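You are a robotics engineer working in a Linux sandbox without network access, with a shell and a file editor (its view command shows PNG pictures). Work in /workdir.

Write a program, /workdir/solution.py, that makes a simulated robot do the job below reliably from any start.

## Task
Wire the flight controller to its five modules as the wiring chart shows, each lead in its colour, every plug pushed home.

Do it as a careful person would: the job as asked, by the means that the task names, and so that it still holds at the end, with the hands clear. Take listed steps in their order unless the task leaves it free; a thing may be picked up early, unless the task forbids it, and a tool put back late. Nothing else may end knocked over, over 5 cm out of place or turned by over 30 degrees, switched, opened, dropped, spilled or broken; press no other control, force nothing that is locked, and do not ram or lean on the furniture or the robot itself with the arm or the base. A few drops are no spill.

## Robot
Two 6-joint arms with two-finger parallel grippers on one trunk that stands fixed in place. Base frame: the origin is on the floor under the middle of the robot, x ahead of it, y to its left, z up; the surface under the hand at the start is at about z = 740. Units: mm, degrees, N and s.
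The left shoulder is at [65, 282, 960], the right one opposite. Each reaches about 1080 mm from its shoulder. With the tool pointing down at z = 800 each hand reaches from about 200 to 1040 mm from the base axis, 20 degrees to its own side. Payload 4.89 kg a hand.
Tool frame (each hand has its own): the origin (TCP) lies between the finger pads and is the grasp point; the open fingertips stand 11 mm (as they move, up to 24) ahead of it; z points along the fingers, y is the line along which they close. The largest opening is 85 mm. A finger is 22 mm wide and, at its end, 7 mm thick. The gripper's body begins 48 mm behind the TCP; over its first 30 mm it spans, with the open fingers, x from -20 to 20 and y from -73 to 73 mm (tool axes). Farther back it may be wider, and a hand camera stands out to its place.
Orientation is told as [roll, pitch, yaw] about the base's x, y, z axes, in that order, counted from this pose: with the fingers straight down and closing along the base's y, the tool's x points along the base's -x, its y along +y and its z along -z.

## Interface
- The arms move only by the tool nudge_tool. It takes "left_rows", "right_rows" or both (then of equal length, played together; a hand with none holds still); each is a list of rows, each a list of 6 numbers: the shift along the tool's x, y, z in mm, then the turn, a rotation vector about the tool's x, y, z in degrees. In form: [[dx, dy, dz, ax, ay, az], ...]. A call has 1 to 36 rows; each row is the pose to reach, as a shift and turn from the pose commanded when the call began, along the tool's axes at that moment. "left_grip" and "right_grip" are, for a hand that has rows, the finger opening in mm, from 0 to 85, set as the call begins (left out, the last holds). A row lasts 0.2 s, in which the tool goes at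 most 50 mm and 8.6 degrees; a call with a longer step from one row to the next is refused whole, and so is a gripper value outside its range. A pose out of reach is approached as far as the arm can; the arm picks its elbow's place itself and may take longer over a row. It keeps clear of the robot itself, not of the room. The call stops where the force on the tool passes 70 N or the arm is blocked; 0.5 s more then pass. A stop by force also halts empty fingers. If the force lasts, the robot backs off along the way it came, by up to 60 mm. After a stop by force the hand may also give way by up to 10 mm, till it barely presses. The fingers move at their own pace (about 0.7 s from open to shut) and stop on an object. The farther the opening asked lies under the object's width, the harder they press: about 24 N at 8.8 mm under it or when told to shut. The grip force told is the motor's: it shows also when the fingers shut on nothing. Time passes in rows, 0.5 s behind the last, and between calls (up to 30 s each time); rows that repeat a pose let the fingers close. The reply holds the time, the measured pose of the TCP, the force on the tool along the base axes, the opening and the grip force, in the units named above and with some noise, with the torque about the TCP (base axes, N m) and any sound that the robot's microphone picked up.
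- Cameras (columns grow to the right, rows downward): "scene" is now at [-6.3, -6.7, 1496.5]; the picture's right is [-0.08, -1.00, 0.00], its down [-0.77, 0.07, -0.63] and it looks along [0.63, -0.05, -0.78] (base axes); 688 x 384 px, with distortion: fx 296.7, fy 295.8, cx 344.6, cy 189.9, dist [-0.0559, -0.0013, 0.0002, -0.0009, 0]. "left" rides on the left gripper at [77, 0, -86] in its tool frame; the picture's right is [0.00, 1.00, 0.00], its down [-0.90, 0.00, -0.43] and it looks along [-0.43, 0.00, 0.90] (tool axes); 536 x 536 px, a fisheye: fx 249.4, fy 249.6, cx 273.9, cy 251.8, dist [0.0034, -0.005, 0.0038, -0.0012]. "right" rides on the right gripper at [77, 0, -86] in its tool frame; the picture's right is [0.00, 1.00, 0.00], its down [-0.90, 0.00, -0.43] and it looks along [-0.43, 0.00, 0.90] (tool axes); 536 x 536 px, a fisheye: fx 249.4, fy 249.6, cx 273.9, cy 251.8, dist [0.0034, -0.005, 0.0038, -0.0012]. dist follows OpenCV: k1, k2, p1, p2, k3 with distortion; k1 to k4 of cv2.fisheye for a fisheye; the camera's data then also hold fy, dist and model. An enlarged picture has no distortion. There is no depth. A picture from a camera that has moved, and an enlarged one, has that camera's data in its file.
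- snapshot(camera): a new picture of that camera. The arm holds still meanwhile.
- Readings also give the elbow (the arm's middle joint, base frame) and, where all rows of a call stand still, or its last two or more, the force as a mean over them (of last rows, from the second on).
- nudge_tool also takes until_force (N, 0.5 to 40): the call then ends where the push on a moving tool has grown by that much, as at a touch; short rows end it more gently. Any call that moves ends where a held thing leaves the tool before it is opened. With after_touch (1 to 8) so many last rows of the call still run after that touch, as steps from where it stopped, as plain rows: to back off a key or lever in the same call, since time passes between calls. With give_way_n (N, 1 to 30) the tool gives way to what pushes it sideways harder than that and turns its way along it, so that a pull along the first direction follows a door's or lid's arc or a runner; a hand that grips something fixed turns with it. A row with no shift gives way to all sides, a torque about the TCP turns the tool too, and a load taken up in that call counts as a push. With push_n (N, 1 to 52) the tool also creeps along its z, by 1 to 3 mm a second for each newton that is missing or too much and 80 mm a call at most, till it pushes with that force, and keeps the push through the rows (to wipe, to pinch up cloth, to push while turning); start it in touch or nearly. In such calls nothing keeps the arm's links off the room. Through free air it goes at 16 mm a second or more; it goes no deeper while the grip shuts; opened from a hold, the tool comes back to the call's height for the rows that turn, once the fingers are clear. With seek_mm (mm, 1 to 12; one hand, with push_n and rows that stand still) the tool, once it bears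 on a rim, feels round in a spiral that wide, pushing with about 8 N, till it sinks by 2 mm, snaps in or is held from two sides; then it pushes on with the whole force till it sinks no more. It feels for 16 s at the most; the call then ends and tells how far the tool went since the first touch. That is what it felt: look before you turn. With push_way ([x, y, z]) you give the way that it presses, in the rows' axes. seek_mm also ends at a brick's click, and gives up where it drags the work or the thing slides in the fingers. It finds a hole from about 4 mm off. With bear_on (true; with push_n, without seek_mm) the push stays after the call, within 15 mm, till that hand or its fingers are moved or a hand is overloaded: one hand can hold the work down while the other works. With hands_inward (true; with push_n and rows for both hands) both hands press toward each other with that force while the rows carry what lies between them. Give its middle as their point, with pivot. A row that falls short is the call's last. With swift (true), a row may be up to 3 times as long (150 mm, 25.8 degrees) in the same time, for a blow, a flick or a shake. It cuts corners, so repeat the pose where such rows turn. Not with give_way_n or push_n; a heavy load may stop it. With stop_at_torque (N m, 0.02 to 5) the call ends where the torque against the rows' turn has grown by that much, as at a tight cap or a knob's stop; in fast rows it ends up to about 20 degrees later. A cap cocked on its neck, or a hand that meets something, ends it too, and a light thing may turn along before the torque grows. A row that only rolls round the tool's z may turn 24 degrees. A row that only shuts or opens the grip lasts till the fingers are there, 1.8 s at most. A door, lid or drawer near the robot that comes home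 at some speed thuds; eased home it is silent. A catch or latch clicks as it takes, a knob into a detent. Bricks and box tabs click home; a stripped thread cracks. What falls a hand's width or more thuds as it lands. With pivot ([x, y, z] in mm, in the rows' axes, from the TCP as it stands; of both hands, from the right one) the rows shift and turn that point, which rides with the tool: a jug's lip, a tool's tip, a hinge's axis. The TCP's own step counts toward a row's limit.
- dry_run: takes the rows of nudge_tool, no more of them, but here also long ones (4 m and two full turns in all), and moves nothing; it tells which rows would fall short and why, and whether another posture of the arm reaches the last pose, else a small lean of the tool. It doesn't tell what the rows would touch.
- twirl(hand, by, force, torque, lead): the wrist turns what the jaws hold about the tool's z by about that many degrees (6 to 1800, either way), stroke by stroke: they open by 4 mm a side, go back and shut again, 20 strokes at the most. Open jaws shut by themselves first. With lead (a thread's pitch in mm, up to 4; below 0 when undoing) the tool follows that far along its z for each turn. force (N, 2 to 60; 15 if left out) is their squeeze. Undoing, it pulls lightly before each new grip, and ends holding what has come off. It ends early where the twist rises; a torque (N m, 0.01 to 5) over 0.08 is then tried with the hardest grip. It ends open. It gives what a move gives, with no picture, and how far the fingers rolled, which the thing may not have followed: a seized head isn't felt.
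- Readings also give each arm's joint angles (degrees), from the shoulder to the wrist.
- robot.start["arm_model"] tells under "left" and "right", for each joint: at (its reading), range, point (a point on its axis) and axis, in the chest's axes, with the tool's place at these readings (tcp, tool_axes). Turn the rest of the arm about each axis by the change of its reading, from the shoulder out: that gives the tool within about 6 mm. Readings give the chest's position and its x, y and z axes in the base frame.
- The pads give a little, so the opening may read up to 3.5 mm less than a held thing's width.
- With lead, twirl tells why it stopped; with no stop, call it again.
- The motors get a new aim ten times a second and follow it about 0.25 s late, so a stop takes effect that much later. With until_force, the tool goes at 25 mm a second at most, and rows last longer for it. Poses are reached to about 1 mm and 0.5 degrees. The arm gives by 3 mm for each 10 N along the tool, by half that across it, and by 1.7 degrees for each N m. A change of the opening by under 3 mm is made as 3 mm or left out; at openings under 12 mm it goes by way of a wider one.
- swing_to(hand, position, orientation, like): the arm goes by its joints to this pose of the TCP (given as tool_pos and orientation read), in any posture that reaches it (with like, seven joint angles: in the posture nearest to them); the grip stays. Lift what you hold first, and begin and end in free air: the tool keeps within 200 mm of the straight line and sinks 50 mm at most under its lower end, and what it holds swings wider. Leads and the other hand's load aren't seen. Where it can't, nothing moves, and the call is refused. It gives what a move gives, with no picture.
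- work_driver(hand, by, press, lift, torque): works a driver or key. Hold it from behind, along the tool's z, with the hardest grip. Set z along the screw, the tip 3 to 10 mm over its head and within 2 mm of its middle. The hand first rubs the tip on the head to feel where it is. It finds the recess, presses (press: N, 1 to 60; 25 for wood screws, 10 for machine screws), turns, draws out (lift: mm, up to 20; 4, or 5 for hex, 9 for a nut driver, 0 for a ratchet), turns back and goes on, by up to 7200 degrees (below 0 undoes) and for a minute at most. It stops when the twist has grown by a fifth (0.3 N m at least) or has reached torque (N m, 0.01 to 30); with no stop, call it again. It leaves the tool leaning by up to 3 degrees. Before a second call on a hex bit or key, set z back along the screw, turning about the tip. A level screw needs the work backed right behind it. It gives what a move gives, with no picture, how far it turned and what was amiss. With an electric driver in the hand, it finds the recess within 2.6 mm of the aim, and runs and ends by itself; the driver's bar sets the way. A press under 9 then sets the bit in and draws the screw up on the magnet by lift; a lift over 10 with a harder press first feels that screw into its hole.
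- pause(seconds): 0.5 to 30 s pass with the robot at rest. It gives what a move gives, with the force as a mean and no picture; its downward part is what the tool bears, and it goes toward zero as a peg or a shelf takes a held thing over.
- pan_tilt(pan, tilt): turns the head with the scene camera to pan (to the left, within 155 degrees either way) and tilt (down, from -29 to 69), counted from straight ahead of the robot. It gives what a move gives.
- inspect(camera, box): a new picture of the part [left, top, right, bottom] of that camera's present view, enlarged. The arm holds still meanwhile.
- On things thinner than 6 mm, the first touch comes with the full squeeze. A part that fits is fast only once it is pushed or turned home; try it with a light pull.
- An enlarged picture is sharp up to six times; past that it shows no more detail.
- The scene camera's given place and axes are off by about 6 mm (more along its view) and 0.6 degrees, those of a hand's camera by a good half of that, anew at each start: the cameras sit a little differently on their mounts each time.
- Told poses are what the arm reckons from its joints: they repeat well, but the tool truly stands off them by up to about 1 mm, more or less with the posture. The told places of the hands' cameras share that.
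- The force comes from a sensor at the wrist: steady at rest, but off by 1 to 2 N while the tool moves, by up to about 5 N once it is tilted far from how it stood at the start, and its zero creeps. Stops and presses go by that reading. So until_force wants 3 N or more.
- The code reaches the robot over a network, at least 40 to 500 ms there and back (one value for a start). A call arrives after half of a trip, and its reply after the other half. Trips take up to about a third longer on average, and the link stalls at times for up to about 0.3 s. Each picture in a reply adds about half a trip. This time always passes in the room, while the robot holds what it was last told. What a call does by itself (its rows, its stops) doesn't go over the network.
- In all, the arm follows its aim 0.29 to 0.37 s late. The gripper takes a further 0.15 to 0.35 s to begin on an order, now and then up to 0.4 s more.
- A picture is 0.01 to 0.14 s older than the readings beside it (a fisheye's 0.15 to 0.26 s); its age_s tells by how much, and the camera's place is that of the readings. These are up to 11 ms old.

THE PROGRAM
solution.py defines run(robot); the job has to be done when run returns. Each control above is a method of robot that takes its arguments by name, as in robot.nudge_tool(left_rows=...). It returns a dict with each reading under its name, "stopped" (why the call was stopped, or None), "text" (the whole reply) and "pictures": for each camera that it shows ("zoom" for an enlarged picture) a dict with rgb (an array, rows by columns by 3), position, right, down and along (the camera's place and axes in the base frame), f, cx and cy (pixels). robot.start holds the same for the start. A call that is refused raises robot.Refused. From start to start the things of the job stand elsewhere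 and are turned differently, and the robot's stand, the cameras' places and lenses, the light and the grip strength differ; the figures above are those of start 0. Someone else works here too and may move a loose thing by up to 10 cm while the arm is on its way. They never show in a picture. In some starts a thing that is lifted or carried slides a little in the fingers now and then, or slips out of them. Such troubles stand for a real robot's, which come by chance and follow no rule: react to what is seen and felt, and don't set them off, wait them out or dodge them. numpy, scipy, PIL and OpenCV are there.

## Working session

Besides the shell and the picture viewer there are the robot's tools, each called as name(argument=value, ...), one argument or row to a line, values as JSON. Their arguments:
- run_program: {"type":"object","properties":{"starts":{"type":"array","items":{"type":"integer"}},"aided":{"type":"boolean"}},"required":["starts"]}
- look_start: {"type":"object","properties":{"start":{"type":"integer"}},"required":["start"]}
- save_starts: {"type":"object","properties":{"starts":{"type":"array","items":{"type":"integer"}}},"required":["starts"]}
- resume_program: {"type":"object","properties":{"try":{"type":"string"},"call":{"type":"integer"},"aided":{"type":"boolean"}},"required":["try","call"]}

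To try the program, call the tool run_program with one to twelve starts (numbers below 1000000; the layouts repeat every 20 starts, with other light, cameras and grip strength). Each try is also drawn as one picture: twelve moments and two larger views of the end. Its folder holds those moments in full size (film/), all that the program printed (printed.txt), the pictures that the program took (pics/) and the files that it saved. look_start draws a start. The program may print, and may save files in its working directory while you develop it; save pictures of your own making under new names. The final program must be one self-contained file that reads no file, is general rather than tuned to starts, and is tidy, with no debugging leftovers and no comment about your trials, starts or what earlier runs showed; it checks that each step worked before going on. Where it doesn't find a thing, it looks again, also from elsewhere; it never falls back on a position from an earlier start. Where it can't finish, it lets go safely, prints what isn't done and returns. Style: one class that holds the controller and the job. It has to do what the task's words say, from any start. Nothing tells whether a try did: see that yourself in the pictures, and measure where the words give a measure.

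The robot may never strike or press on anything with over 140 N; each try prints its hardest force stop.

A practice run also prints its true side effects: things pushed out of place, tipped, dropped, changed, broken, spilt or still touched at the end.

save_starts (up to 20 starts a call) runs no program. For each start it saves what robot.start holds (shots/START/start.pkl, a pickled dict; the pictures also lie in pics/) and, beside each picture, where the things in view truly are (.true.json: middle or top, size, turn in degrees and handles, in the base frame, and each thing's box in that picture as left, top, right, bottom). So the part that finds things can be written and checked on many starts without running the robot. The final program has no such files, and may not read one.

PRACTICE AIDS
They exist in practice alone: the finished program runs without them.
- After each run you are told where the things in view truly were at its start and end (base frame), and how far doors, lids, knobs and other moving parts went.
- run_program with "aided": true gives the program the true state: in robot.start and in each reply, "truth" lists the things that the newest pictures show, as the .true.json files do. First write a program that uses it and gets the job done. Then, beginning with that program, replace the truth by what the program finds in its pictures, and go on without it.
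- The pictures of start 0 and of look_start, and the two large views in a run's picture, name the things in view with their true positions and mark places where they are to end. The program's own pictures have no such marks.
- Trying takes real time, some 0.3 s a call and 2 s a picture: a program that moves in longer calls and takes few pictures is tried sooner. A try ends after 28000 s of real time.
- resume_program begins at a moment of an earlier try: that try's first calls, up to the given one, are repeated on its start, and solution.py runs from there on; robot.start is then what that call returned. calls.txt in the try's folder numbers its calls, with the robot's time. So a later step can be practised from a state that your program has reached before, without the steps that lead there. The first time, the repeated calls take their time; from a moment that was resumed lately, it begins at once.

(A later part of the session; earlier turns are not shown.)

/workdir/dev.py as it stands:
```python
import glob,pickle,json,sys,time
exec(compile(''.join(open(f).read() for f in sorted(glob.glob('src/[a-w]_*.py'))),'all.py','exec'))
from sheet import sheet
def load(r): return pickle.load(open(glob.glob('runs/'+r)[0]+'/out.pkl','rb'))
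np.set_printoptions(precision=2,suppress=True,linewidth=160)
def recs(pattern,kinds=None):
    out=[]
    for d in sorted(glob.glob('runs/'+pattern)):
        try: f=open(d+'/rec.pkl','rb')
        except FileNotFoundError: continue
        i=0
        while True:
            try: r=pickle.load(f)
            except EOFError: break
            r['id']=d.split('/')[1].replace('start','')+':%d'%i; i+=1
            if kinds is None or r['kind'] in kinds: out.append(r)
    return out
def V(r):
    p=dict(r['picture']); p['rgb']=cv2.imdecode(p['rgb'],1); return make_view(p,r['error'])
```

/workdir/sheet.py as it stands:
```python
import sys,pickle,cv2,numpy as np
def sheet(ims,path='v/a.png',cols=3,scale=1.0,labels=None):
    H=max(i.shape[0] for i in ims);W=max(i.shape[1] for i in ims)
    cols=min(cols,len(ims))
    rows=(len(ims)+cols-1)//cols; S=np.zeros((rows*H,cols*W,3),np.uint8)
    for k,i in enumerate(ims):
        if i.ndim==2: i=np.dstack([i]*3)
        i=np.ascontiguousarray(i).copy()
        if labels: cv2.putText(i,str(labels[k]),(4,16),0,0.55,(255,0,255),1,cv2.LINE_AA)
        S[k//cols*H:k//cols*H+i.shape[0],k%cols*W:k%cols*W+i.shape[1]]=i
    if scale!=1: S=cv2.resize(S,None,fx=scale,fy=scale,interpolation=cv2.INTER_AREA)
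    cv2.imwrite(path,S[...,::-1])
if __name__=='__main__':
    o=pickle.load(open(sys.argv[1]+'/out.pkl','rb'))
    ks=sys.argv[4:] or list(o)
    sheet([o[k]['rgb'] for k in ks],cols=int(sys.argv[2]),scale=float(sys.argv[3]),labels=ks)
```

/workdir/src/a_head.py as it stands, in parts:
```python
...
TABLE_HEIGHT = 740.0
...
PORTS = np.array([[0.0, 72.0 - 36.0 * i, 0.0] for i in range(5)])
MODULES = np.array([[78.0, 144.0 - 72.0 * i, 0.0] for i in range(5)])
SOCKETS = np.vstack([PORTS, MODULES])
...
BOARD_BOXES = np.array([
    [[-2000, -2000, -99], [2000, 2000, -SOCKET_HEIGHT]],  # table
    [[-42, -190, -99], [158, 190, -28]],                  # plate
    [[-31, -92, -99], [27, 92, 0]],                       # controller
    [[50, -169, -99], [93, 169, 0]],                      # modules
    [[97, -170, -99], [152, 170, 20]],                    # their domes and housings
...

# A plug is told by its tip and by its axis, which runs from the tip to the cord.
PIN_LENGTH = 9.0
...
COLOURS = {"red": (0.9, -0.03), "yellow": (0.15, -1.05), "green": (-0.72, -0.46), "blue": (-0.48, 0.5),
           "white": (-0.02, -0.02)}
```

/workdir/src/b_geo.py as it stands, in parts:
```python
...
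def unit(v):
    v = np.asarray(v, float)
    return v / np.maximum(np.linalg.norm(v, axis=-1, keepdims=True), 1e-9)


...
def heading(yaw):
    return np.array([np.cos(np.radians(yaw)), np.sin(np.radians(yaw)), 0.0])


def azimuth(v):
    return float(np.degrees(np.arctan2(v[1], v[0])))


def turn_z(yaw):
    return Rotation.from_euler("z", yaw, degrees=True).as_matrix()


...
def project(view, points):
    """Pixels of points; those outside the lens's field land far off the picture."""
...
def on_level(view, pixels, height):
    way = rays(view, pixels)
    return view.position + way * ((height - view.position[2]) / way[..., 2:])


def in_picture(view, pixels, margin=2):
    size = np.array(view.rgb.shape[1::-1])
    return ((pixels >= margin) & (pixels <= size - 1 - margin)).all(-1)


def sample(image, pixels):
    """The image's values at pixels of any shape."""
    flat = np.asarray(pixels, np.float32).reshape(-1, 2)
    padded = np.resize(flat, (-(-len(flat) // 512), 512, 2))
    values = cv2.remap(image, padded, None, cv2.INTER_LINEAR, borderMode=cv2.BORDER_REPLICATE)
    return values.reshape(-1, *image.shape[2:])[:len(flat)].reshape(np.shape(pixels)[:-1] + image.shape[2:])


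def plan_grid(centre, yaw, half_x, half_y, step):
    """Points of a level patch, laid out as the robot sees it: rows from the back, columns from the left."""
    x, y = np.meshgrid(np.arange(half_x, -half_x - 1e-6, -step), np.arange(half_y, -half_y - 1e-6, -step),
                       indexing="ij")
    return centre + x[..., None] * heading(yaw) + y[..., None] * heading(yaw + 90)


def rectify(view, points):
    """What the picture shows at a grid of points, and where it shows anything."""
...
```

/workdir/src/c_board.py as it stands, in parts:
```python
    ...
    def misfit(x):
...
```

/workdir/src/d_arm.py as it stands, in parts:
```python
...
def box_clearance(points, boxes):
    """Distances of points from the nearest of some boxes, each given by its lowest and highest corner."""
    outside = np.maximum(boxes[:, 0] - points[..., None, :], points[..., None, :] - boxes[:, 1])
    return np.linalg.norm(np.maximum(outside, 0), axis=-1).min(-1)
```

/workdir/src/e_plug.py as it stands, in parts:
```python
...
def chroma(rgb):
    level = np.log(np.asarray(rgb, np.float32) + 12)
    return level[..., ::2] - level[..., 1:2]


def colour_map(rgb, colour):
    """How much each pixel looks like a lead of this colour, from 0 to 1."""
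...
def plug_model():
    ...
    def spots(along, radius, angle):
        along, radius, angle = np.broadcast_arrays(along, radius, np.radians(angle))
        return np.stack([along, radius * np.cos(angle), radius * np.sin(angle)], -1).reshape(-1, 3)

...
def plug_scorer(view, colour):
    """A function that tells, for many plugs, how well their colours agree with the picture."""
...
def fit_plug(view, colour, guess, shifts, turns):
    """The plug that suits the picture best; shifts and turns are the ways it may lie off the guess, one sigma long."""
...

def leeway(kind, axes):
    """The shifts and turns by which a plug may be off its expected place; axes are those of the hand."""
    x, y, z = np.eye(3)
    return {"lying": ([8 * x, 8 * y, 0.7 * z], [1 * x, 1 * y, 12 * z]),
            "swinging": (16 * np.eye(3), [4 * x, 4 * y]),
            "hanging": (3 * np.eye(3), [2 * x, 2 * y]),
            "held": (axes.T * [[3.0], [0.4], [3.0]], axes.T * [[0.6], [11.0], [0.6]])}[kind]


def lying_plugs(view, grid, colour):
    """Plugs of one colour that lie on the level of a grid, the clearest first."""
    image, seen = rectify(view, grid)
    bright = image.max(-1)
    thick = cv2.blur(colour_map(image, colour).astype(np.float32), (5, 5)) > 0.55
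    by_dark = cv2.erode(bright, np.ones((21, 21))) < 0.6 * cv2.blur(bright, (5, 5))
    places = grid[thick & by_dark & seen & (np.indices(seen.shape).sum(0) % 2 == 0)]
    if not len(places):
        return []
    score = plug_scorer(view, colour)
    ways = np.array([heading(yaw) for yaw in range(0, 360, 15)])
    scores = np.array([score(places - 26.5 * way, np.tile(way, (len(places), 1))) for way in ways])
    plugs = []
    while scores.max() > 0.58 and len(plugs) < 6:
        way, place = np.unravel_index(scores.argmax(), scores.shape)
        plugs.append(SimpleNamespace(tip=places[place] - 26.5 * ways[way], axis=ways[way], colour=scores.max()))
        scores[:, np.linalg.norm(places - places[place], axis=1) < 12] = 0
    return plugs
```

View /workdir/v/a.png

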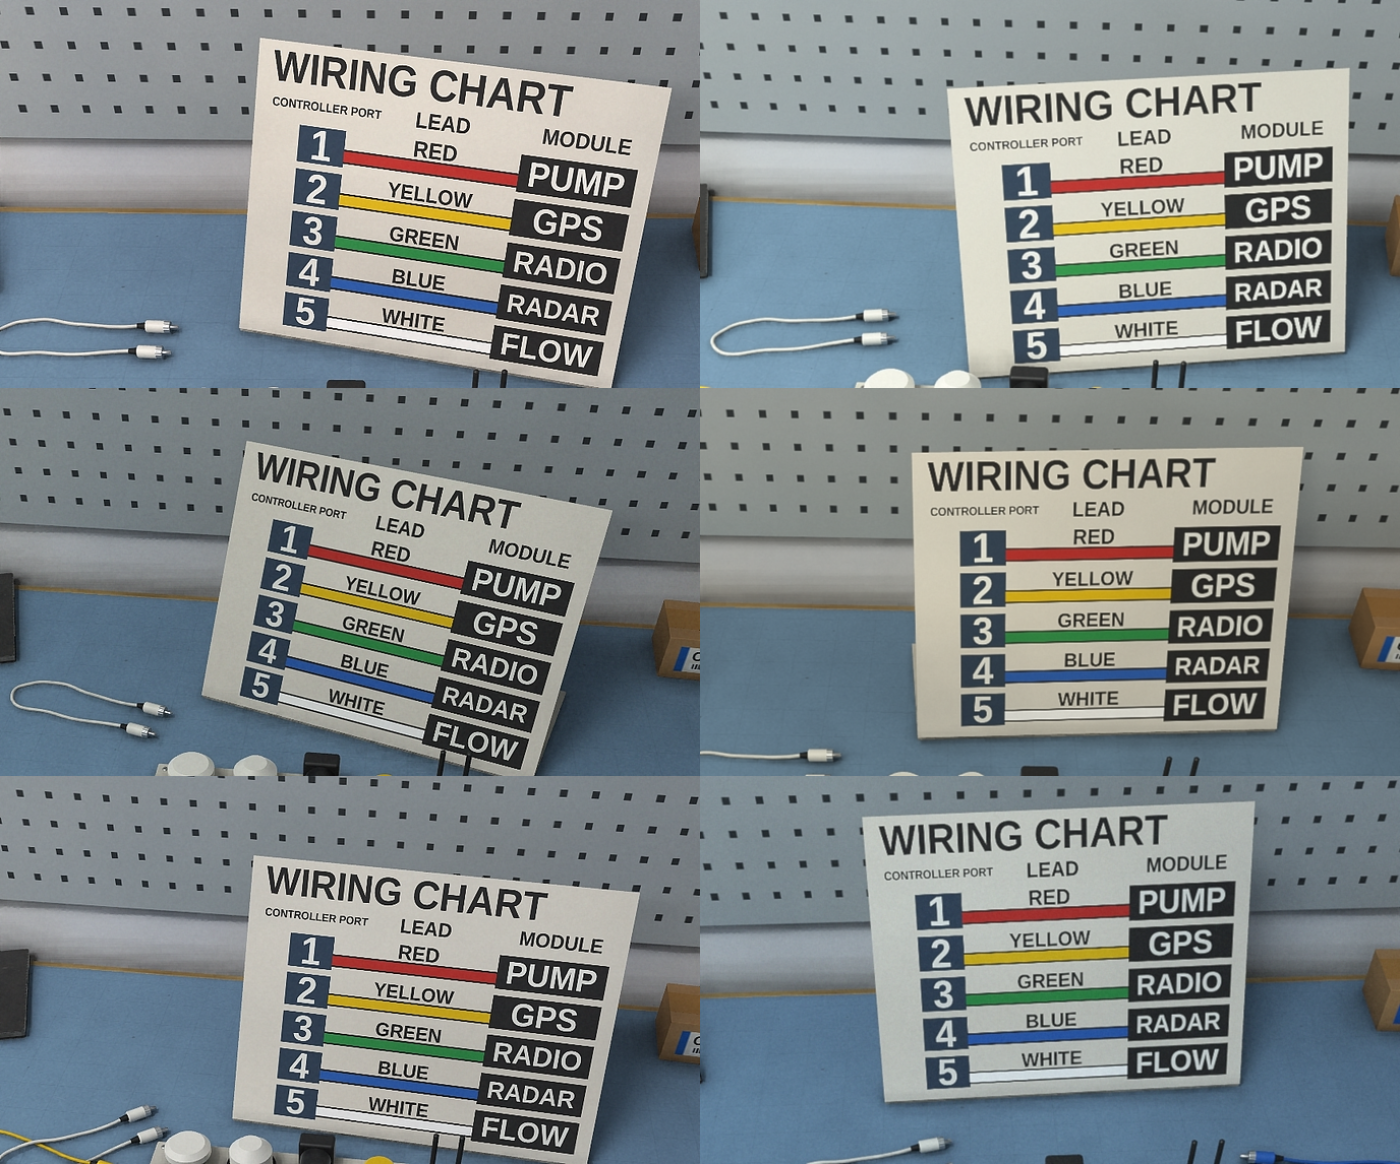

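```bash
cd /workdir && cat > t11.py <<'E'
exec(open('dev.py').read())
R=recs('014*',['board'])
ims=[]
for r in R[:4]:
    v=V(r); ims.append(v.rgb)
    g=plan_grid(r['origin']+[35,0,-28],r['yaw'],95,172,.5)
    ims.append(rectify(v,g)[0].astype(np.uint8))
sheet(ims,cols=2)
E
python3 t11.py
```

```text
(no output)
```

View /workdir/v/a.png

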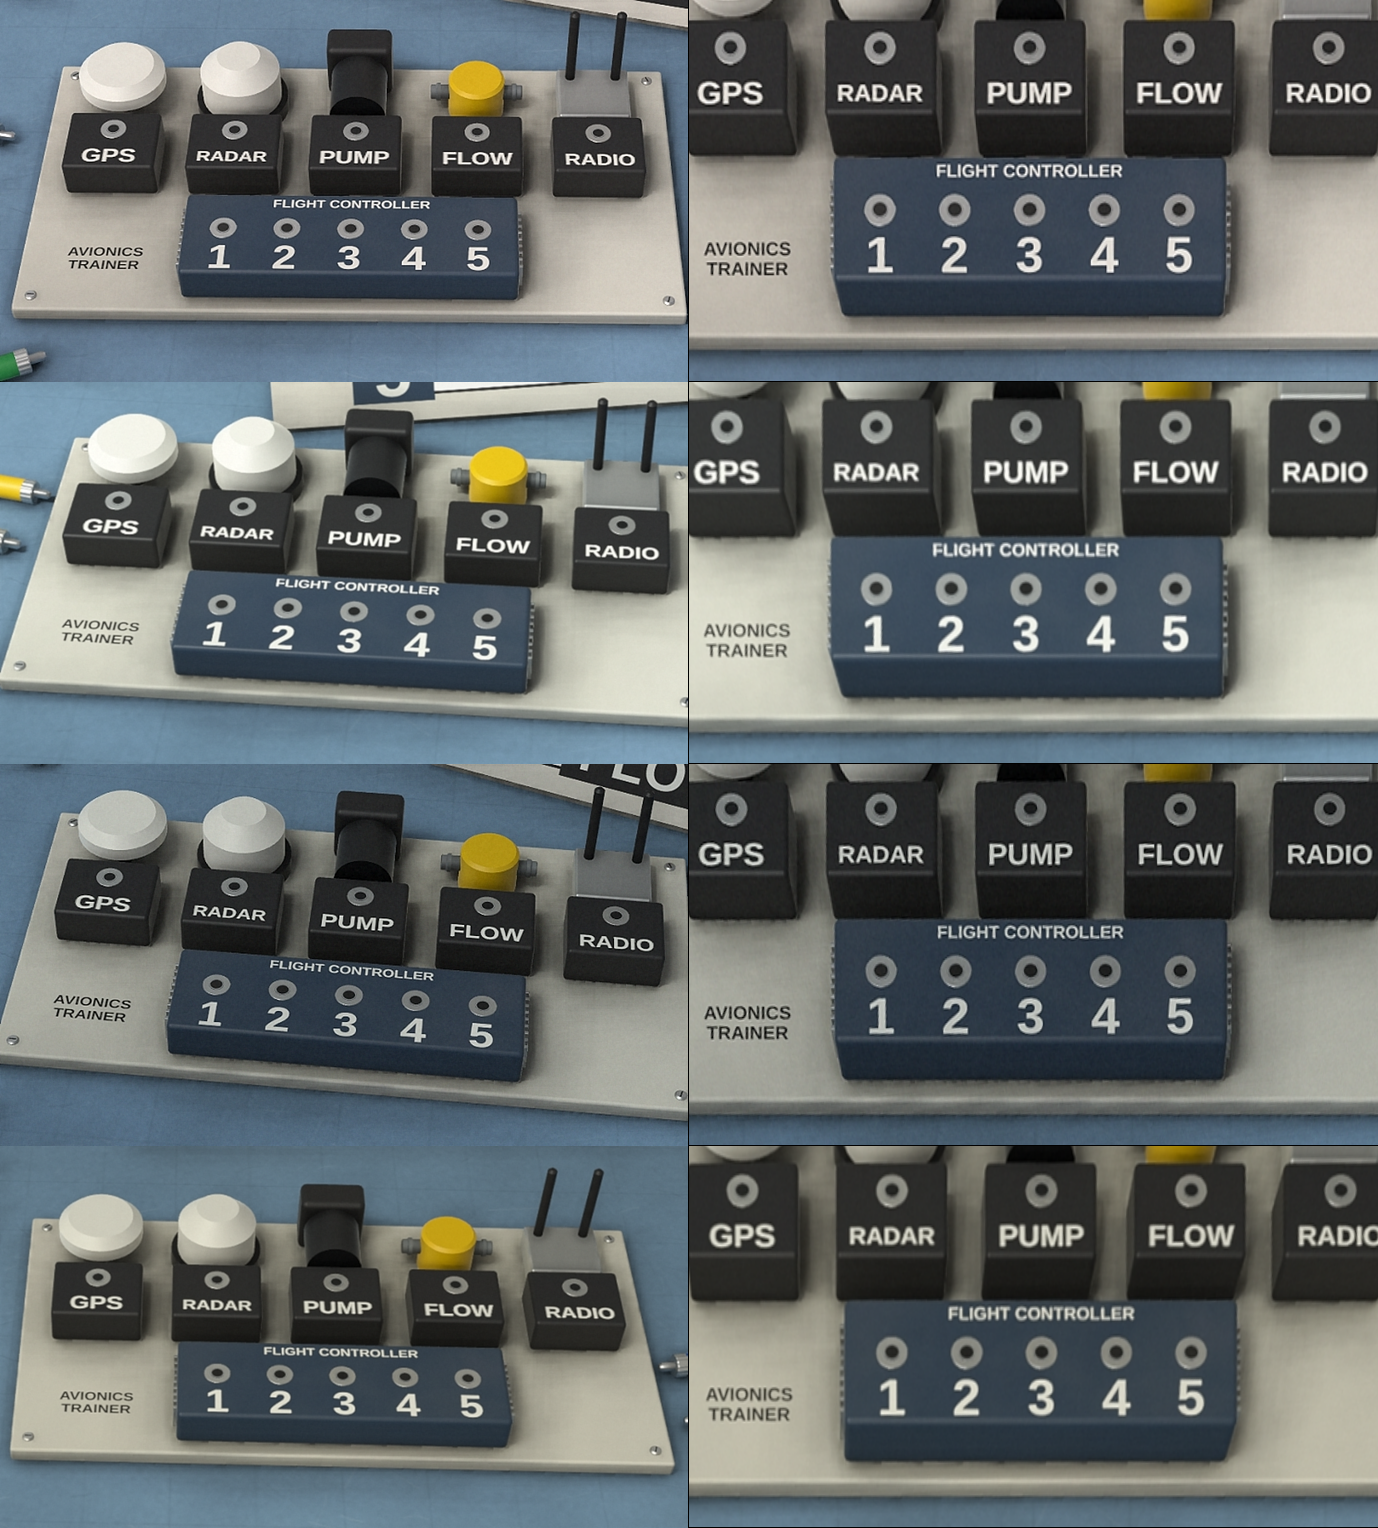

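```bash
cd /workdir && cat > src/c_chart.py <<'E'


# ---------------------------------------------------------------- the chart

def lettering(image):
    """The light writing in a dark patch, cut out and brought to one size and contrast."""
    grey = image[..., 0]
    x, y, width, height = cv2.boundingRect((grey > (grey.min() + grey.max()) / 2).astype(np.uint8))
    word = cv2.GaussianBlur(cv2.resize(grey[y:y + height + 1, x:x + width + 1], (64, 20)), (0, 0), 1.0)
    return unit((word - word.mean()).ravel())


def board_lettering(view, sockets, yaw):
    """The number or name that stands before each socket."""
    sizes = len(PORTS) * [(11.0, 12.0)] + len(MODULES) * [(8.0, 24.0)]
    return np.array([lettering(rectify(view, plan_grid(socket - 22 * heading(yaw), yaw, *size, 0.4))[0])
                     for socket, size in zip(sockets, sizes)])


def chart_frame(image):
    """The mapping from the chart's own plane into a picture of about 1 mm a pixel, found from its dark boxes."""
    bright = image.max(-1)
    light = (bright > 0.55 * np.percentile(bright, 90)).astype(np.uint8)
    _, labels, stats, _ = cv2.connectedComponentsWithStats(light, connectivity=4)
    solid = (light == 0) | (stats[labels, cv2.CC_STAT_AREA] < 700)
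    solid = cv2.morphologyEx(solid.astype(np.uint8), cv2.MORPH_OPEN, np.ones((17, 17)))
    count, labels, stats, centres = cv2.connectedComponentsWithStats(solid)
    boxes = [i for i in range(1, count) if 900 < stats[i, cv2.CC_STAT_AREA] < 8000 and light[labels == i].mean() > 0.08]
    boxes.sort(key=lambda i: centres[i, 1])
    numbers = [i for i in boxes if stats[i, cv2.CC_STAT_WIDTH] < 1.7 * stats[i, cv2.CC_STAT_HEIGHT]]
    found = centres[numbers[:len(PORTS)] + [i for i in boxes if i not in numbers][:len(MODULES)]]
    if len(found) < len(SOCKETS):
        return None
    frame = cv2.findHomography(CHART_CELLS, found)[0]
    if frame is None or np.abs(cv2.perspectiveTransform(CHART_CELLS[None], frame) - found).max() > 4:
        return None
    return frame


def read_chart(view, plane, names):
    """Each colour's two sockets, and the ends of the chart's lower edge; plane is a grid near the chart's face."""
    frame = chart_frame(rectify(view, plane)[0])
    if frame is None:
        return None

    def places(spots):
        return sample(plane.astype(np.float32), cv2.perspectiveTransform(spots, frame))

    def patch(centre, half_width, half_height):
        spots = np.stack(np.meshgrid(np.arange(-half_width, half_width, 0.5),
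                                     np.arange(-half_height, half_height, 0.5)), -1)
        return rectify(view, places(centre + spots))[0]

    rows = len(PORTS)
    words = np.array([lettering(patch(cell, 17 if i < rows else 50, 15)) for i, cell in enumerate(CHART_CELLS)])
    bands = np.array([chroma(np.median(patch(cell + [110, 0], 60, 3), axis=(0, 1))) for cell in CHART_CELLS[:rows]])
    misfits = [1 - words[:rows] @ names[:rows].T, 1 - words[rows:] @ names[rows:].T,
               np.linalg.norm(bands[:, None] - list(COLOURS.values()), axis=-1) / 2]
    ports, modules, colours = picks = [linear_sum_assignment(misfit)[1] for misfit in misfits]
    if max(misfit[range(rows), pick].max() for misfit, pick in zip(misfits, picks)) > 0.5:
        return None
    return SimpleNamespace(
        wanted={list(COLOURS)[c]: (int(p), rows + int(m)) for p, m, c in zip(ports, modules, colours)},
        misfits=misfits,
        edge=on_level(view, project(view, places(CHART_EDGE[None])[0]), TABLE_HEIGHT))
E
python3 - <<'E'
s=open('/workdir/src/a_head.py').read()
s=s.replace('''# A plug is told by''','''# The chart's own plane, x to the right and y down: the middles of its boxes and the ends of its lower edge.
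CHART_CELLS = np.array([[x, 46.0 * row] for x in (0.0, 270.0) for row in range(5)])
CHART_EDGE = np.array([[-75.0, 215.0], [345.0, 215.0]])

# A plug is told by''')
open('/workdir/src/a_head.py','w').write(s)
E
cat > t12.py <<'E'
exec(open('dev.py').read())
ims=[]
for r,b in zip(recs('01[134]*',['chart']),recs('01[134]*',['board'])):
    v=V(r); o=r['origin']; yaw=r['yaw']
    names=board_lettering(V(b),o+SOCKETS@turn_z(yaw).T,yaw)
    flat=plan_grid(np.zeros(3),0,240,400,1.0)@Rotation.from_euler('y',-60,degrees=True).as_matrix().T
    plane=o+(flat+[310,0,100])@turn_z(yaw).T
    img=rectify(v,plane)[0]; t0=time.time()
    c=read_chart(v,plane,names); H=chart_frame(img)
    if c:
        T=[t for t in r['truth'] if 'chart' in t['name']]
        e=c.edge; mid=e.mean(0); az=azimuth(e[0]-e[1])-90
        print(r['id'],list(c.wanted.values())==[(0,7),(1,5),(2,9),(3,6),(4,8)],[ (round(float(np.sort(m,1)[:,0].max()),2),round(float(np.sort(m,1)[:,1].min()),2)) for m in c.misfits],np.linalg.norm(e[0]-e[1]).round(),(mid-o).round(),T and (((T[0]['centre']-mid)@turn_z(az)).round(),round(az-T[0]['yaw']-90)))
    else: print(r['id'],'none',H is not None)
    ims.append(cv2.warpPerspective(img,H@np.array([[1,0,-110],[0,1,-140],[0,0,1.]]),(490,400),flags=cv2.WARP_INVERSE_MAP|1).astype(np.uint8) if H is not None else img.astype(np.uint8)[::2,::2])
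sheet(ims[:6],cols=3)
E
python3 t12.py
```

```text
011_0:0 True [(0.06, 0.37), (0.06, 0.53), (0.05, 0.36)] 422.0 [295.  12. -34.] (array([ 87.,   1., 133.]), 0)
011_17:0 True [(0.06, 0.38), (0.06, 0.51), (0.05, 0.37)] 422.0 [289. -57. -34.] (array([ 88.,   0., 133.]), 0)
011_2:0 none False
013_0:0 True [(0.06, 0.37), (0.06, 0.53), (0.05, 0.36)] 423.0 [295.  12. -34.] (array([ 87.,   1., 133.]), 0)
013_12:0 none True
013_18:0 True [(0.07, 0.37), (0.05, 0.56), (0.06, 0.35)] 423.0 [250. -92. -35.] (array([ 88.,   1., 133.]), 0)
013_4:0 True [(0.06, 0.37), (0.07, 0.56), (0.05, 0.35)] 423.0 [288.  46. -35.] (array([ 87.,  -1., 133.]), 1)
014_21:0 none True
014_23:0 True [(0.05, 0.37), (0.09, 0.52), (0.04, 0.35)] 421.0 [ 224. -137.  -34.] (array([ 88.,   1., 133.]), 0)
014_25:0 none False
014_27:0 True [(0.06, 0.37), (0.11, 0.56), (0.06, 0.37)] 422.0 [273. -79. -35.] (array([ 87.,   3., 133.]), 0)
014_28:0 none True
014_31:0 none False
014_33:0 none True
014_34:0 True [(0.06, 0.36), (0.07, 0.54), (0.07, 0.38)] 423.0 [285.  22. -35.] (array([ 86.,  -2., 133.]), 0)
```

View /workdir/v/a.png

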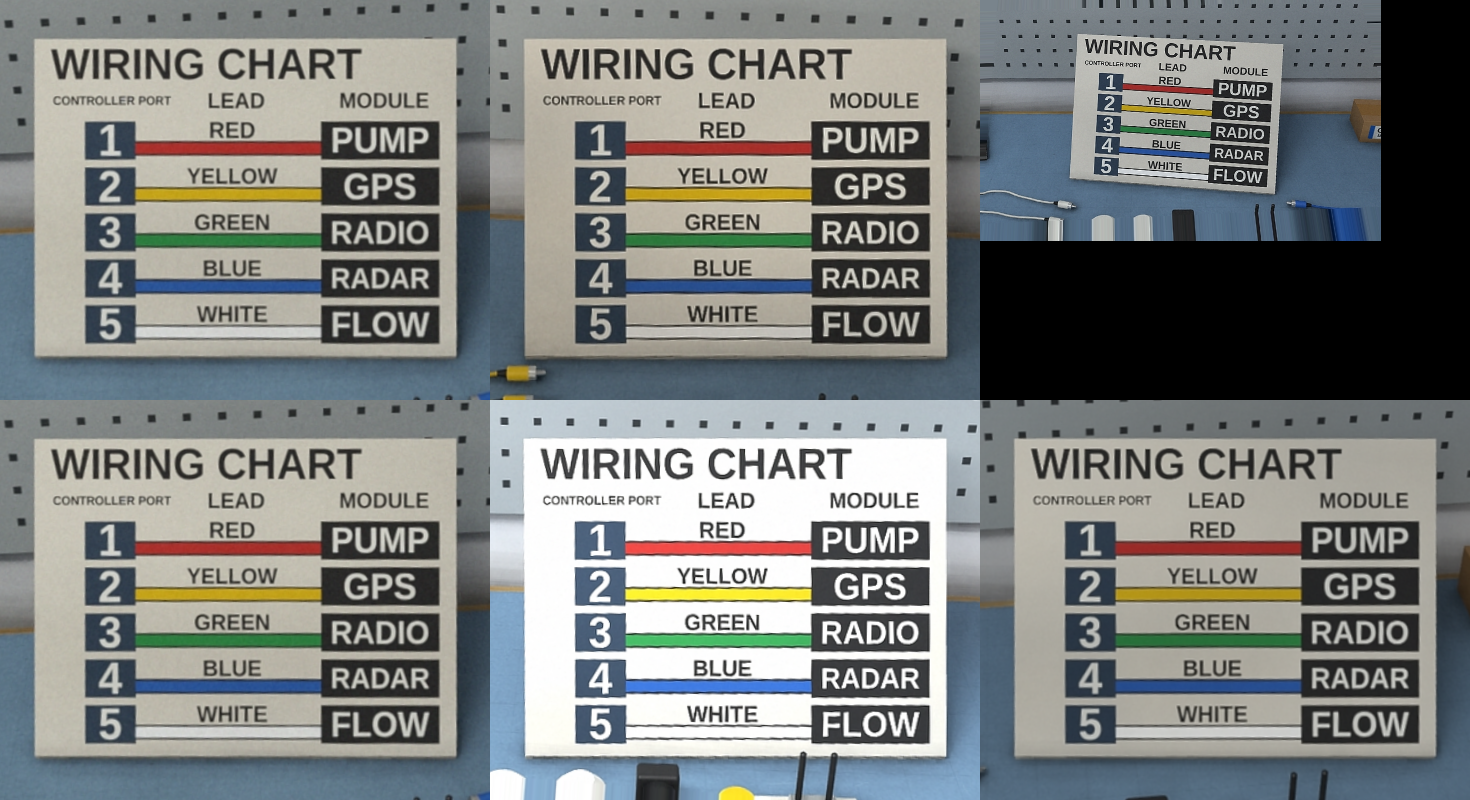

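```bash
cd /workdir && sed -i 's/cell + \[110, 0\], 60, 3/cell + [115, 8], 60, 3/' src/c_chart.py && cat > t13.py <<'E'
exec(open('dev.py').read())
ims=[]
for p in ('011_start2','014_start25','014_start31'):
    r=recs(p,['chart'])[0]
    v=V(r); o=r['origin']; yaw=r['yaw']
    flat=plan_grid(np.zeros(3),0,240,400,1.0)@Rotation.from_euler('y',-60,degrees=True).as_matrix().T
    plane=o+(flat+[310,0,100])@turn_z(yaw).T
    image=rectify(v,plane)[0]
    bright = image.max(-1)
    light = (bright > 0.55 * np.percentile(bright, 90)).astype(np.uint8)
    _, labels, stats, _ = cv2.connectedComponentsWithStats(light, connectivity=4)
    solid = (light == 0) | (stats[labels, cv2.CC_STAT_AREA] < 700)
    s2 = cv2.morphologyEx(solid.astype(np.uint8), cv2.MORPH_OPEN, np.ones((17, 17)))
    ims.append(np.dstack([light*255,s2*255,solid.astype(np.uint8)*255])[50:450,150:720])
sheet(ims,cols=3,scale=.8)
E
python3 t13.py
```

```text
(no output)
```

View /workdir/v/a.png

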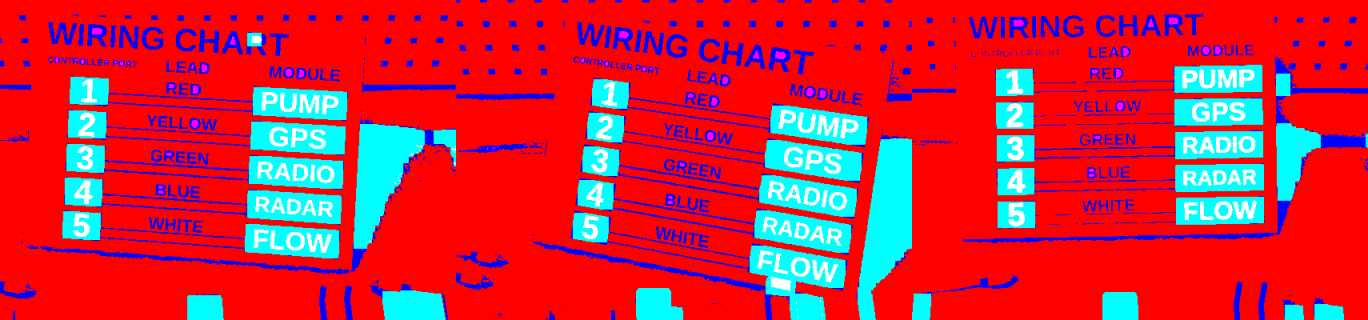

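```bash
cd /workdir && python3 - <<'E'
s=open('/workdir/src/c_chart.py').read()
a=s.index('    solid = (light == 0)'); b=s.index('    frame = cv2.findHomography')
s=s[:a]+'''    solid = ((light == 0) | (stats[labels, cv2.CC_STAT_AREA] < 700)).astype(np.uint8)
    found = []
    for narrowest, widest in ((21, 75), (61, 170)):
        opened = cv2.morphologyEx(solid, cv2.MORPH_OPEN, np.ones((17, narrowest)))
        count, labels, stats, centres = cv2.connectedComponentsWithStats(opened)
        found += sorted((centres[i] for i in range(1, count) if stats[i, cv2.CC_STAT_WIDTH] < widest
                         and stats[i, cv2.CC_STAT_AREA] > 900 and 0.14 < light[labels == i].mean() < 0.6),
                        key=lambda centre: centre[1])[:len(PORTS)]
    if len(found) < len(CHART_CELLS):
        return None
'''+s[b:]
s=s.replace("cv2.findHomography(CHART_CELLS, found)[0]","cv2.findHomography(CHART_CELLS, np.array(found))[0]")
open('/workdir/src/c_chart.py','w').write(s)
E
python3 t12.py
```

```text
011_0:0 True [(0.06, 0.36), (0.07, 0.53), (0.25, 0.35)] 422.0 [295.  12. -34.] (array([ 87.,   1., 133.]), 0)
011_17:0 True [(0.06, 0.38), (0.07, 0.51), (0.27, 0.36)] 422.0 [289. -57. -34.] (array([ 88.,   0., 133.]), 0)
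011_2:0 none False
013_0:0 True [(0.06, 0.36), (0.07, 0.53), (0.25, 0.35)] 423.0 [295.  12. -34.] (array([ 87.,   1., 133.]), 0)
013_12:0 True [(0.1, 0.37), (0.11, 0.5), (0.21, 0.35)] 423.0 [229. -82. -35.] (array([ 87.,   2., 133.]), 0)
013_18:0 True [(0.06, 0.36), (0.08, 0.55), (0.23, 0.35)] 423.0 [250. -92. -35.] (array([ 88.,   2., 133.]), 0)
013_4:0 True [(0.06, 0.37), (0.05, 0.56), (0.27, 0.34)] 423.0 [288.  46. -35.] (array([ 87.,  -1., 133.]), 1)
014_21:0 True [(0.05, 0.37), (0.06, 0.54), (0.23, 0.36)] 423.0 [246. -78. -34.] (array([ 87.,  -1., 133.]), 0)
014_23:0 True [(0.05, 0.38), (0.08, 0.52), (0.23, 0.35)] 422.0 [ 224. -137.  -34.] (array([ 88.,   1., 133.]), 0)
014_25:0 True [(0.05, 0.37), (0.11, 0.51), (0.23, 0.34)] 423.0 [245. -39. -34.] (array([ 89.,  -2., 133.]), 0)
014_27:0 True [(0.06, 0.37), (0.11, 0.57), (0.28, 0.36)] 422.0 [273. -79. -35.] (array([ 87.,   3., 133.]), 0)
014_28:0 True [(0.06, 0.37), (0.08, 0.51), (0.22, 0.35)] 423.0 [209. -98. -35.] (array([ 88.,  -2., 133.]), 0)
014_31:0 none False
014_33:0 True [(0.06, 0.36), (0.07, 0.51), (0.18, 0.33)] 422.0 [224. -90. -35.] (array([ 87.,   0., 133.]), 0)
014_34:0 True [(0.07, 0.36), (0.06, 0.53), (0.28, 0.37)] 422.0 [285.  22. -35.] (array([ 86.,  -3., 133.]), 0)
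```

```bash
cd /workdir && cat > t13.py <<'E'
exec(open('dev.py').read())
for p in ('011_start2','014_start31','011_start0'):
    r=recs(p,['chart'])[0]
    v=V(r); o=r['origin']; yaw=r['yaw']
    flat=plan_grid(np.zeros(3),0,240,400,1.0)@Rotation.from_euler('y',-60,degrees=True).as_matrix().T
    plane=o+(flat+[310,0,100])@turn_z(yaw).T
    image=rectify(v,plane)[0]
    bright = image.max(-1)
    light = (bright > 0.55 * np.percentile(bright, 90)).astype(np.uint8)
    _, labels, stats, _ = cv2.connectedComponentsWithStats(light, connectivity=4)
    solid = ((light == 0) | (stats[labels, cv2.CC_STAT_AREA] < 700)).astype(np.uint8)
    for narrowest, widest in ((21, 75), (61, 170)):
        opened = cv2.morphologyEx(solid, cv2.MORPH_OPEN, np.ones((17, narrowest)))
        count, labels, stats, centres = cv2.connectedComponentsWithStats(opened)
        print(p,[(*map(int,stats[i,[0,1,2,4]]),round(float(light[labels==i].mean()),2)) for i in range(1,count) if stats[i,2]<widest and stats[i,4]>900])
H=chart_frame(image); W=cv2.warpPerspective(image,H@np.array([[1,0,-110],[0,1,-140],[0,0,1.]]),(490,400),flags=cv2.WARP_INVERSE_MAP|1)
for k in range(5): print([ (d,*chroma(np.median(W[140+46*k+d,170:280],0)).round(1).tolist()) for d in range(-3,16,3)])
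E
python3 t13.py
```

```text
011_start2 [(237, 147, 49, 1614, 0.17), (235, 188, 48, 1611, 0.21), (233, 230, 48, 1622, 0.2), (0, 247, 20, 1405, 0.0), (231, 273, 47, 1569, 0.21), (228, 314, 48, 1625, 0.22), (384, 419, 47, 2775, 0.0), (107, 440, 29, 1160, 0.0)]
011_start2 [(466, 162, 118, 3968, 0.29), (463, 205, 119, 3965, 0.21), (598, 210, 83, 3342, 0.01), (692, 213, 63, 1071, 0.0), (461, 248, 118, 3947, 0.26), (750, 266, 51, 1304, 0.17), (459, 291, 118, 3924, 0.23), (456, 334, 118, 3923, 0.27), (629, 416, 82, 4888, 0.0)]
014_start31 [(255, 136, 47, 1558, 0.2), (255, 178, 47, 1546, 0.25), (605, 208, 56, 3036, 0.0), (256, 219, 47, 1551, 0.24), (257, 260, 46, 1540, 0.24), (257, 302, 47, 1551, 0.26), (388, 415, 45, 2940, 0.0), (148, 417, 26, 1439, 0.0), (653, 431, 39, 1826, 0.0), (616, 432, 26, 1170, 0.0)]
014_start31 [(478, 132, 110, 3671, 0.32), (478, 173, 111, 3684, 0.23), (479, 214, 110, 3674, 0.28), (479, 256, 111, 3643, 0.26), (756, 270, 45, 1026, 0.23), (480, 297, 110, 3611, 0.29)]
011_start0 [(245, 137, 46, 1537, 0.2), (243, 179, 47, 1534, 0.24), (0, 215, 22, 2224, 0.0), (241, 220, 47, 1561, 0.23), (239, 261, 47, 1555, 0.23), (237, 303, 47, 1543, 0.25), (0, 411, 19, 951, 0.2), (380, 415, 51, 3175, 0.0)]
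011_start0 [(469, 148, 115, 3784, 0.33), (467, 190, 115, 3780, 0.24), (597, 211, 163, 6648, 0.0), (465, 232, 115, 3773, 0.29), (463, 274, 116, 3840, 0.26), (757, 275, 44, 943, 0.03), (462, 316, 115, 3824, 0.29)]
[(-3, 0.0, -0.10000000149011612), (0, 0.10000000149011612, -0.10000000149011612), (3, 0.8999999761581421, -0.10000000149011612), (6, 1.100000023841858, -0.10000000149011612), (9, 1.100000023841858, -0.10000000149011612), (12, 0.8999999761581421, -0.10000000149011612), (15, 0.20000000298023224, -0.10000000149011612)]
[(-3, 0.0, -0.10000000149011612), (0, 0.0, -0.10000000149011612), (3, 0.10000000149011612, -1.0), (6, 0.20000000298023224, -1.5), (9, 0.20000000298023224, -1.5), (12, 0.20000000298023224, -1.2000000476837158), (15, 0.10000000149011612, -0.30000001192092896)]
[(-3, 0.0, -0.10000000149011612), (0, -0.0, -0.10000000149011612), (3, -0.6000000238418579, -0.5), (6, -0.8999999761581421, -0.6000000238418579), (9, -0.8999999761581421, -0.6000000238418579), (12, -0.699999988079071, -0.5), (15, -0.10000000149011612, -0.20000000298023224)]
[(-3, 0.0, -0.10000000149011612), (0, -0.0, -0.0), (3, -0.4000000059604645, 0.4000000059604645), (6, -0.6000000238418579, 0.5), (9, -0.6000000238418579, 0.5), (12, -0.4000000059604645, 0.5), (15, -0.0, 0.10000000149011612)]
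[(-3, 0.0, -0.10000000149011612), (0, 0.0, -0.10000000149011612), (3, -0.0, -0.0), (6, -0.0, -0.0), (9, -0.0, -0.0), (12, -0.0, -0.0), (15, 0.0, -0.10000000149011612)]
```

```bash
cd /workdir && python3 - <<'E'
s=open('/workdir/src/c_chart.py').read()
s=s.replace("and stats[i, cv2.CC_STAT_AREA] > 900 and 0.14 < light[labels == i].mean() < 0.6),","and stats[i, cv2.CC_STAT_AREA] > 45 * narrowest and light[labels == i].mean() > 0.12),")
s=s.replace('''    misfits = [1 - words[:rows] @ names[:rows].T, 1 - words[rows:] @ names[rows:].T,
               np.linalg.norm(bands[:, None] - list(COLOURS.values()), axis=-1) / 2]
''','''    hues = [unit(np.c_[tints, np.full(rows, 0.3)]) for tints in (bands, list(COLOURS.values()))]
    misfits = [1 - words[:rows] @ names[:rows].T, 1 - words[rows:] @ names[rows:].T, 1 - hues[0] @ hues[1].T]
''').replace("> 0.5:\n        return None\n    return Simple","> 0.3:\n        return None\n    return Simple")
open('/workdir/src/c_chart.py','w').write(s)
E
python3 t12.py | cut -c1-70
```

```text
011_0:0 True [(0.06, 0.36), (0.07, 0.53), (0.0, 0.52)] 422.0 [295.  12
011_17:0 True [(0.06, 0.38), (0.07, 0.51), (0.01, 0.5)] 422.0 [289. -5
011_2:0 True [(0.07, 0.36), (0.11, 0.56), (0.01, 0.52)] 423.0 [269.  1
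013_0:0 True [(0.06, 0.36), (0.07, 0.53), (0.0, 0.52)] 423.0 [295.  12
013_12:0 True [(0.1, 0.37), (0.11, 0.5), (0.01, 0.46)] 423.0 [229. -82
013_18:0 True [(0.06, 0.36), (0.08, 0.55), (0.0, 0.53)] 423.0 [250. -9
013_4:0 True [(0.06, 0.37), (0.05, 0.56), (0.0, 0.52)] 423.0 [288.  46
014_21:0 True [(0.05, 0.37), (0.06, 0.54), (0.01, 0.52)] 423.0 [246. -
014_23:0 True [(0.05, 0.38), (0.08, 0.52), (0.0, 0.52)] 422.0 [ 224. -
014_25:0 True [(0.05, 0.37), (0.11, 0.51), (0.0, 0.52)] 423.0 [245. -3
014_27:0 True [(0.06, 0.37), (0.11, 0.57), (0.01, 0.49)] 422.0 [273. -
014_28:0 True [(0.06, 0.37), (0.08, 0.51), (0.0, 0.53)] 423.0 [209. -9
014_31:0 True [(0.07, 0.37), (0.05, 0.55), (0.02, 0.45)] 422.0 [313. -
014_33:0 True [(0.06, 0.36), (0.07, 0.51), (0.01, 0.48)] 422.0 [224. -
014_34:0 True [(0.07, 0.36), (0.06, 0.53), (0.01, 0.48)] 422.0 [285.  
```

```bash
cd /workdir
python3 - <<'E'
s=open('/workdir/src/c_chart.py').read()
s=s.replace("        misfits=misfits,\n","")
open('/workdir/src/c_chart.py','w').write(s)

s=open('/workdir/src/e_plug.py').read()
s=s.replace("return np.stack([along, radius * np.cos(angle), radius * np.sin(angle)], -1).reshape(-1, 3)","return 0.99 * np.stack([along, radius * np.cos(angle), radius * np.sin(angle)], -1).reshape(-1, 3)")
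s=s[:s.index('def leeway')]
s+='''def leeway(kind, axes):
    """The shifts and turns by which a plug may be off its expected place; axes are those of the hand."""
    x, y, z = np.eye(3)
    return {"spotted": ([2 * x, 2 * y, 0.5 * z], [8 * z]),
            "lying": ([7 * x, 7 * y, 1.0 * z], [2.5 * x, 2.5 * y, 10 * z]),
            "swinging": (16 * np.eye(3), [4 * x, 4 * y]),
            "hanging": (3 * np.eye(3), [2 * x, 2 * y]),
            "seated": ([0.3 * x, 0.3 * y, 2.5 * z], [0.7 * x, 0.7 * y]),
            "held": (axes.T * [[3.0], [0.4], [3.0]], axes.T * [[0.6], [11.0], [0.6]])}[kind]


def spot_plugs(view, colour, places):
    """Plugs of one colour that lie level with their bodies at some of these places, the clearest first."""
    score = plug_scorer(view, colour)
    ways = np.array([heading(yaw) for yaw in range(0, 360, 15)])
    scores = np.array([score(places - 26.5 * way, np.tile(way, (len(places), 1))) for way in ways])
    for _ in range(4):
        way, place = np.unravel_index(scores.argmax(), scores.shape)
        if scores[way, place] < 0.58:
            break
        yield SimpleNamespace(tip=places[place] - 26.5 * ways[way], axis=ways[way])
        scores[:, np.linalg.norm(places - places[place], axis=1) < 12] = 0


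def clutter(view, middle, way, gap):
    """How much of the ground that the fingers sweep, on both sides of a thing so wide, is not bare table (0 to 1)."""
    tint = chroma(rectify(view, plan_grid(middle, azimuth(way), 50, 50, 1.0))[0])
    strange = np.linalg.norm(tint - np.median(tint, axis=(0, 1)), axis=-1) > 0.2
    along, across = np.abs(np.mgrid[-50:51, -50:51])
    return float(strange[(along < 10) & (across > gap / 2) & (across < 23)].mean())
'''
open('/workdir/src/e_plug.py','w').write(s)
E
cat > t14.py <<'E'
exec(open('dev.py').read())
from multiprocessing import Pool
cv2.setNumThreads(1)
CH=np.array([[[-10,-212,-99],[185,212,70]],[[40,-212,-99],[185,212,135]],[[85,-212,-99],[185,212,200]],[[130,-212,-99],[185,212,268]]],float)
def one(r):
    v=V(r); o=r['origin']
    mid=on_level(v,[344,191],746.); side=np.sign(mid[1]-o[1])
    c=[t for t in r['chart'] if 'chart' in t['name']][0]; cy=c['yaw']+90; co=np.r_[c['centre'][:2],740]-87*heading(cy)
    def clear(p): return np.minimum(box_clearance(p-o,BOARD_BOXES[1:]),box_clearance((p-co)@turn_z(cy),CH))
    def in_sight(pl):
        way=(v.position-pl)/(v.position-pl)[:,2:]
        return clear(pl[:,None]+way[:,None]*np.r_[0:60:6,60:270:30][:,None]).min(1)>1
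    grid=plan_grid(o+[65,260*side,-28],0,320,280,1.5); out=[]; t0=time.time()
    image,seen=rectify(v,grid); bright=image.max(-1)
    by_dark = cv2.erode(bright, np.ones((21, 21))) < 0.6 * cv2.blur(bright, (5, 5))
    for c in COLOURS:
        T=[np.array(t['centre']) for t in r['truth'] if t['name']==c+' plug']
        if any(t[2]>750 for t in T): continue
        painted=colour_map(image,c).astype(np.float32)*seen
        places=grid[(cv2.blur(painted,(5,5))>.55)&by_dark&(np.indices(seen.shape).sum(0)%2==0)]
        places=places[in_sight(places)] if len(places) else places
        P=[fit_plug(v,c,p,*leeway('spotted',np.eye(3))) for p in spot_plugs(v,c,places)] if len(places) else []
        labs=[]
        for th in (.3,.5,.7):
            labels=cv2.connectedComponents((painted>th).astype(np.uint8))[1]
            G=[set(labels[np.linalg.norm(grid-p.tip-56*p.axis,axis=-1)<7])-{0} for p in P if p.outline>.13]
            labs.append(int(len(G)==2 and bool(G[0]&G[1])))
        for f in P:
            d=min([np.linalg.norm(f.tip+22.5*f.axis-t) for t in T]+[999])
            out.append(('hit' if d<8 else 'false',c,f.colour,f.outline,d,r['id'],(f.tip+22*f.axis-o).round(),clutter(v,f.tip+29*f.axis,f.axis,23),labs))
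        for t in T:
            if (t[1]-o[1])*side>0 and in_picture(v,project(v,t),20) and not any(np.linalg.norm(p.tip+22.5*p.axis-t)<8 for p in P): out.append(('miss',c,0,0,0,r['id'],t-o,0,0))
    return out,time.time()-t0
if __name__=='__main__':
    R=[]
    for d in sorted(glob.glob('runs/01[34]*')+glob.glob('runs/011_start17')+glob.glob('runs/011_start2')):
        Q=recs(d[5:],['survey','chart'])
        for r in Q[1:3]: r['chart']=Q[0]['truth']; R.append(r)
    with Pool(2) as pool: O=pool.map(one,R)
    print('time',np.mean([o[1] for o in O])); O=sum([o[0] for o in O],[]); pickle.dump(O,open('/tmp/o.pkl','wb'))
    for k in ('hit','false','miss'):
        for c in COLOURS:
            Q=[o for o in O if o[0]==k and o[1]==c]
            if Q: print(k,c,len(Q),'col',np.percentile([o[2] for o in Q],[0,5,50,100]),'out',np.percentile([o[3] for o in Q],[0,5,50,100]),'d',np.percentile([o[4] for o in Q],[50,100]))
    for o in [o for o in O if o[0]=='miss'][:8]+sorted([o for o in O if o[0]=='false'],key=lambda o:-o[3])[:8]: print(o[0],o[1],round(o[2],2),round(o[3],2),*o[5:7],round(o[7],2))
    print('broken',sorted({(o[5],o[1],tuple(o[8])) for o in O if o[0]=='hit' and sum(o[8])<3}))
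    print('clutter',[(o[5],o[1],round(o[7],2)) for o in O if o[0]=='hit' and o[7]>0.01])
E
python3 t14.py
```

```text
time 2.973003796168736
hit red 28 col [1. 1. 1. 1.] out [0.19 0.2  0.23 0.29] d [1.37 2.86]
hit yellow 26 col [0.94 0.97 1.   1.  ] out [0.19 0.2  0.23 0.32] d [1.92 3.43]
hit green 28 col [0.99 1.   1.   1.  ] out [0.19 0.19 0.24 0.32] d [1.73 2.57]
hit blue 28 col [0.96 0.96 0.99 1.  ] out [0.15 0.15 0.22 0.26] d [1.61 2.75]
hit white 52 col [0.69 0.72 0.9  1.  ] out [0.1  0.16 0.21 0.31] d [2.33 4.46]
false white 41 col [0.28 0.36 0.62 0.8 ] out [0.06 0.09 0.13 0.26] d [446.55 569.91]
miss yellow 2 col [0. 0. 0. 0.] out [0. 0. 0. 0.] d [0. 0.]
miss white 1 col [0. 0. 0. 0.] out [0. 0. 0. 0.] d [0. 0.]
miss yellow 0 0 011_17:2 [193.73 146.58 -28.08] 0
miss yellow 0 0 013_4:2 [167.92 154.27 -28.8 ] 0
miss white 0 0 014_31:2 [177.6  131.39 -28.42] 0
false white 0.62 0.26 014_28:3 [ 325. -320.  -29.] 0.06
false white 0.62 0.25 011_2:3 [ 371. -207.  -28.] 0.04
false white 0.62 0.23 013_18:3 [ 357. -331.  -29.] 0.04
false white 0.62 0.21 014_33:3 [ 387. -318.  -28.] 0.02
false white 0.76 0.21 014_25:3 [ 187. -227.  -27.] 0.52
false white 0.62 0.21 011_2:3 [ 390. -211.  -28.] 0.08
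false white 0.62 0.2 013_18:3 [ 386. -342.  -28.] 0.03
false white 0.61 0.19 014_23:3 [ 393. -346.  -28.] 0.02
broken [('011_17:2', 'white', (0, 0, 0)), ('011_17:2', 'yellow', (0, 0, 0)), ('011_2:2', 'white', (0, 0, 0)), ('013_0:2', 'white', (0, 0, 0)), ('013_12:2', 'white', (0, 0, 0)), ('013_18:2', 'white', (0, 0, 0)), ('013_4:2', 'white', (0, 0, 0)), ('013_4:2', 'yellow', (0, 0, 0)), ('014_21:2', 'white', (0, 0, 0)), ('014_21:3', 'blue', (0, 0, 0)), ('014_23:2', 'white', (0, 0, 0)), ('014_23:3', 'blue', (0, 0, 0)), ('014_23:3', 'red', (0, 0, 0)), ('014_25:2', 'white', (0, 0, 0)), ('014_27:2', 'white', (0, 0, 0)), ('014_28:2', 'white', (0, 0, 0)), ('014_28:2', 'yellow', (0, 0, 0)), ('014_31:2', 'white', (0, 0, 0)), ('014_33:2', 'white', (0, 0, 0)), ('014_34:2', 'white', (0, 0, 0))]
clutter [('011_17:2', 'yellow', 0.19), ('011_17:2', 'white', 0.33), ('011_17:2', 'white', 0.36), ('011_17:2', 'white', 0.22), ('011_17:3', 'red', 0.04), ('011_2:2', 'yellow', 0.02), ('013_12:2', 'yellow', 0.44), ('013_12:2', 'yellow', 0.47), ('013_12:3', 'red', 0.03), ('013_12:3', 'red', 0.02), ('013_18:2', 'yellow', 0.01), ('013_18:3', 'red', 0.23), ('013_4:2', 'yellow', 0.06), ('013_4:2', 'white', 0.05), ('013_4:2', 'white', 0.45), ('013_4:2', 'white', 0.45), ('013_4:3', 'red', 0.32), ('014_21:3', 'red', 0.07), ('014_23:2', 'white', 0.01), ('014_25:2', 'yellow', 0.03), ('014_25:2', 'yellow', 0.06), ('014_27:2', 'yellow', 0.03), ('014_27:2', 'yellow', 0.02), ('014_28:2', 'white', 0.04), ('014_28:2', 'white', 0.15), ('014_31:2', 'yellow', 0.13), ('014_33:2', 'yellow', 0.16), ('014_33:2', 'white', 0.21), ('014_34:2', 'yellow', 0.07), ('014_34:2', 'yellow', 0.27)]
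```

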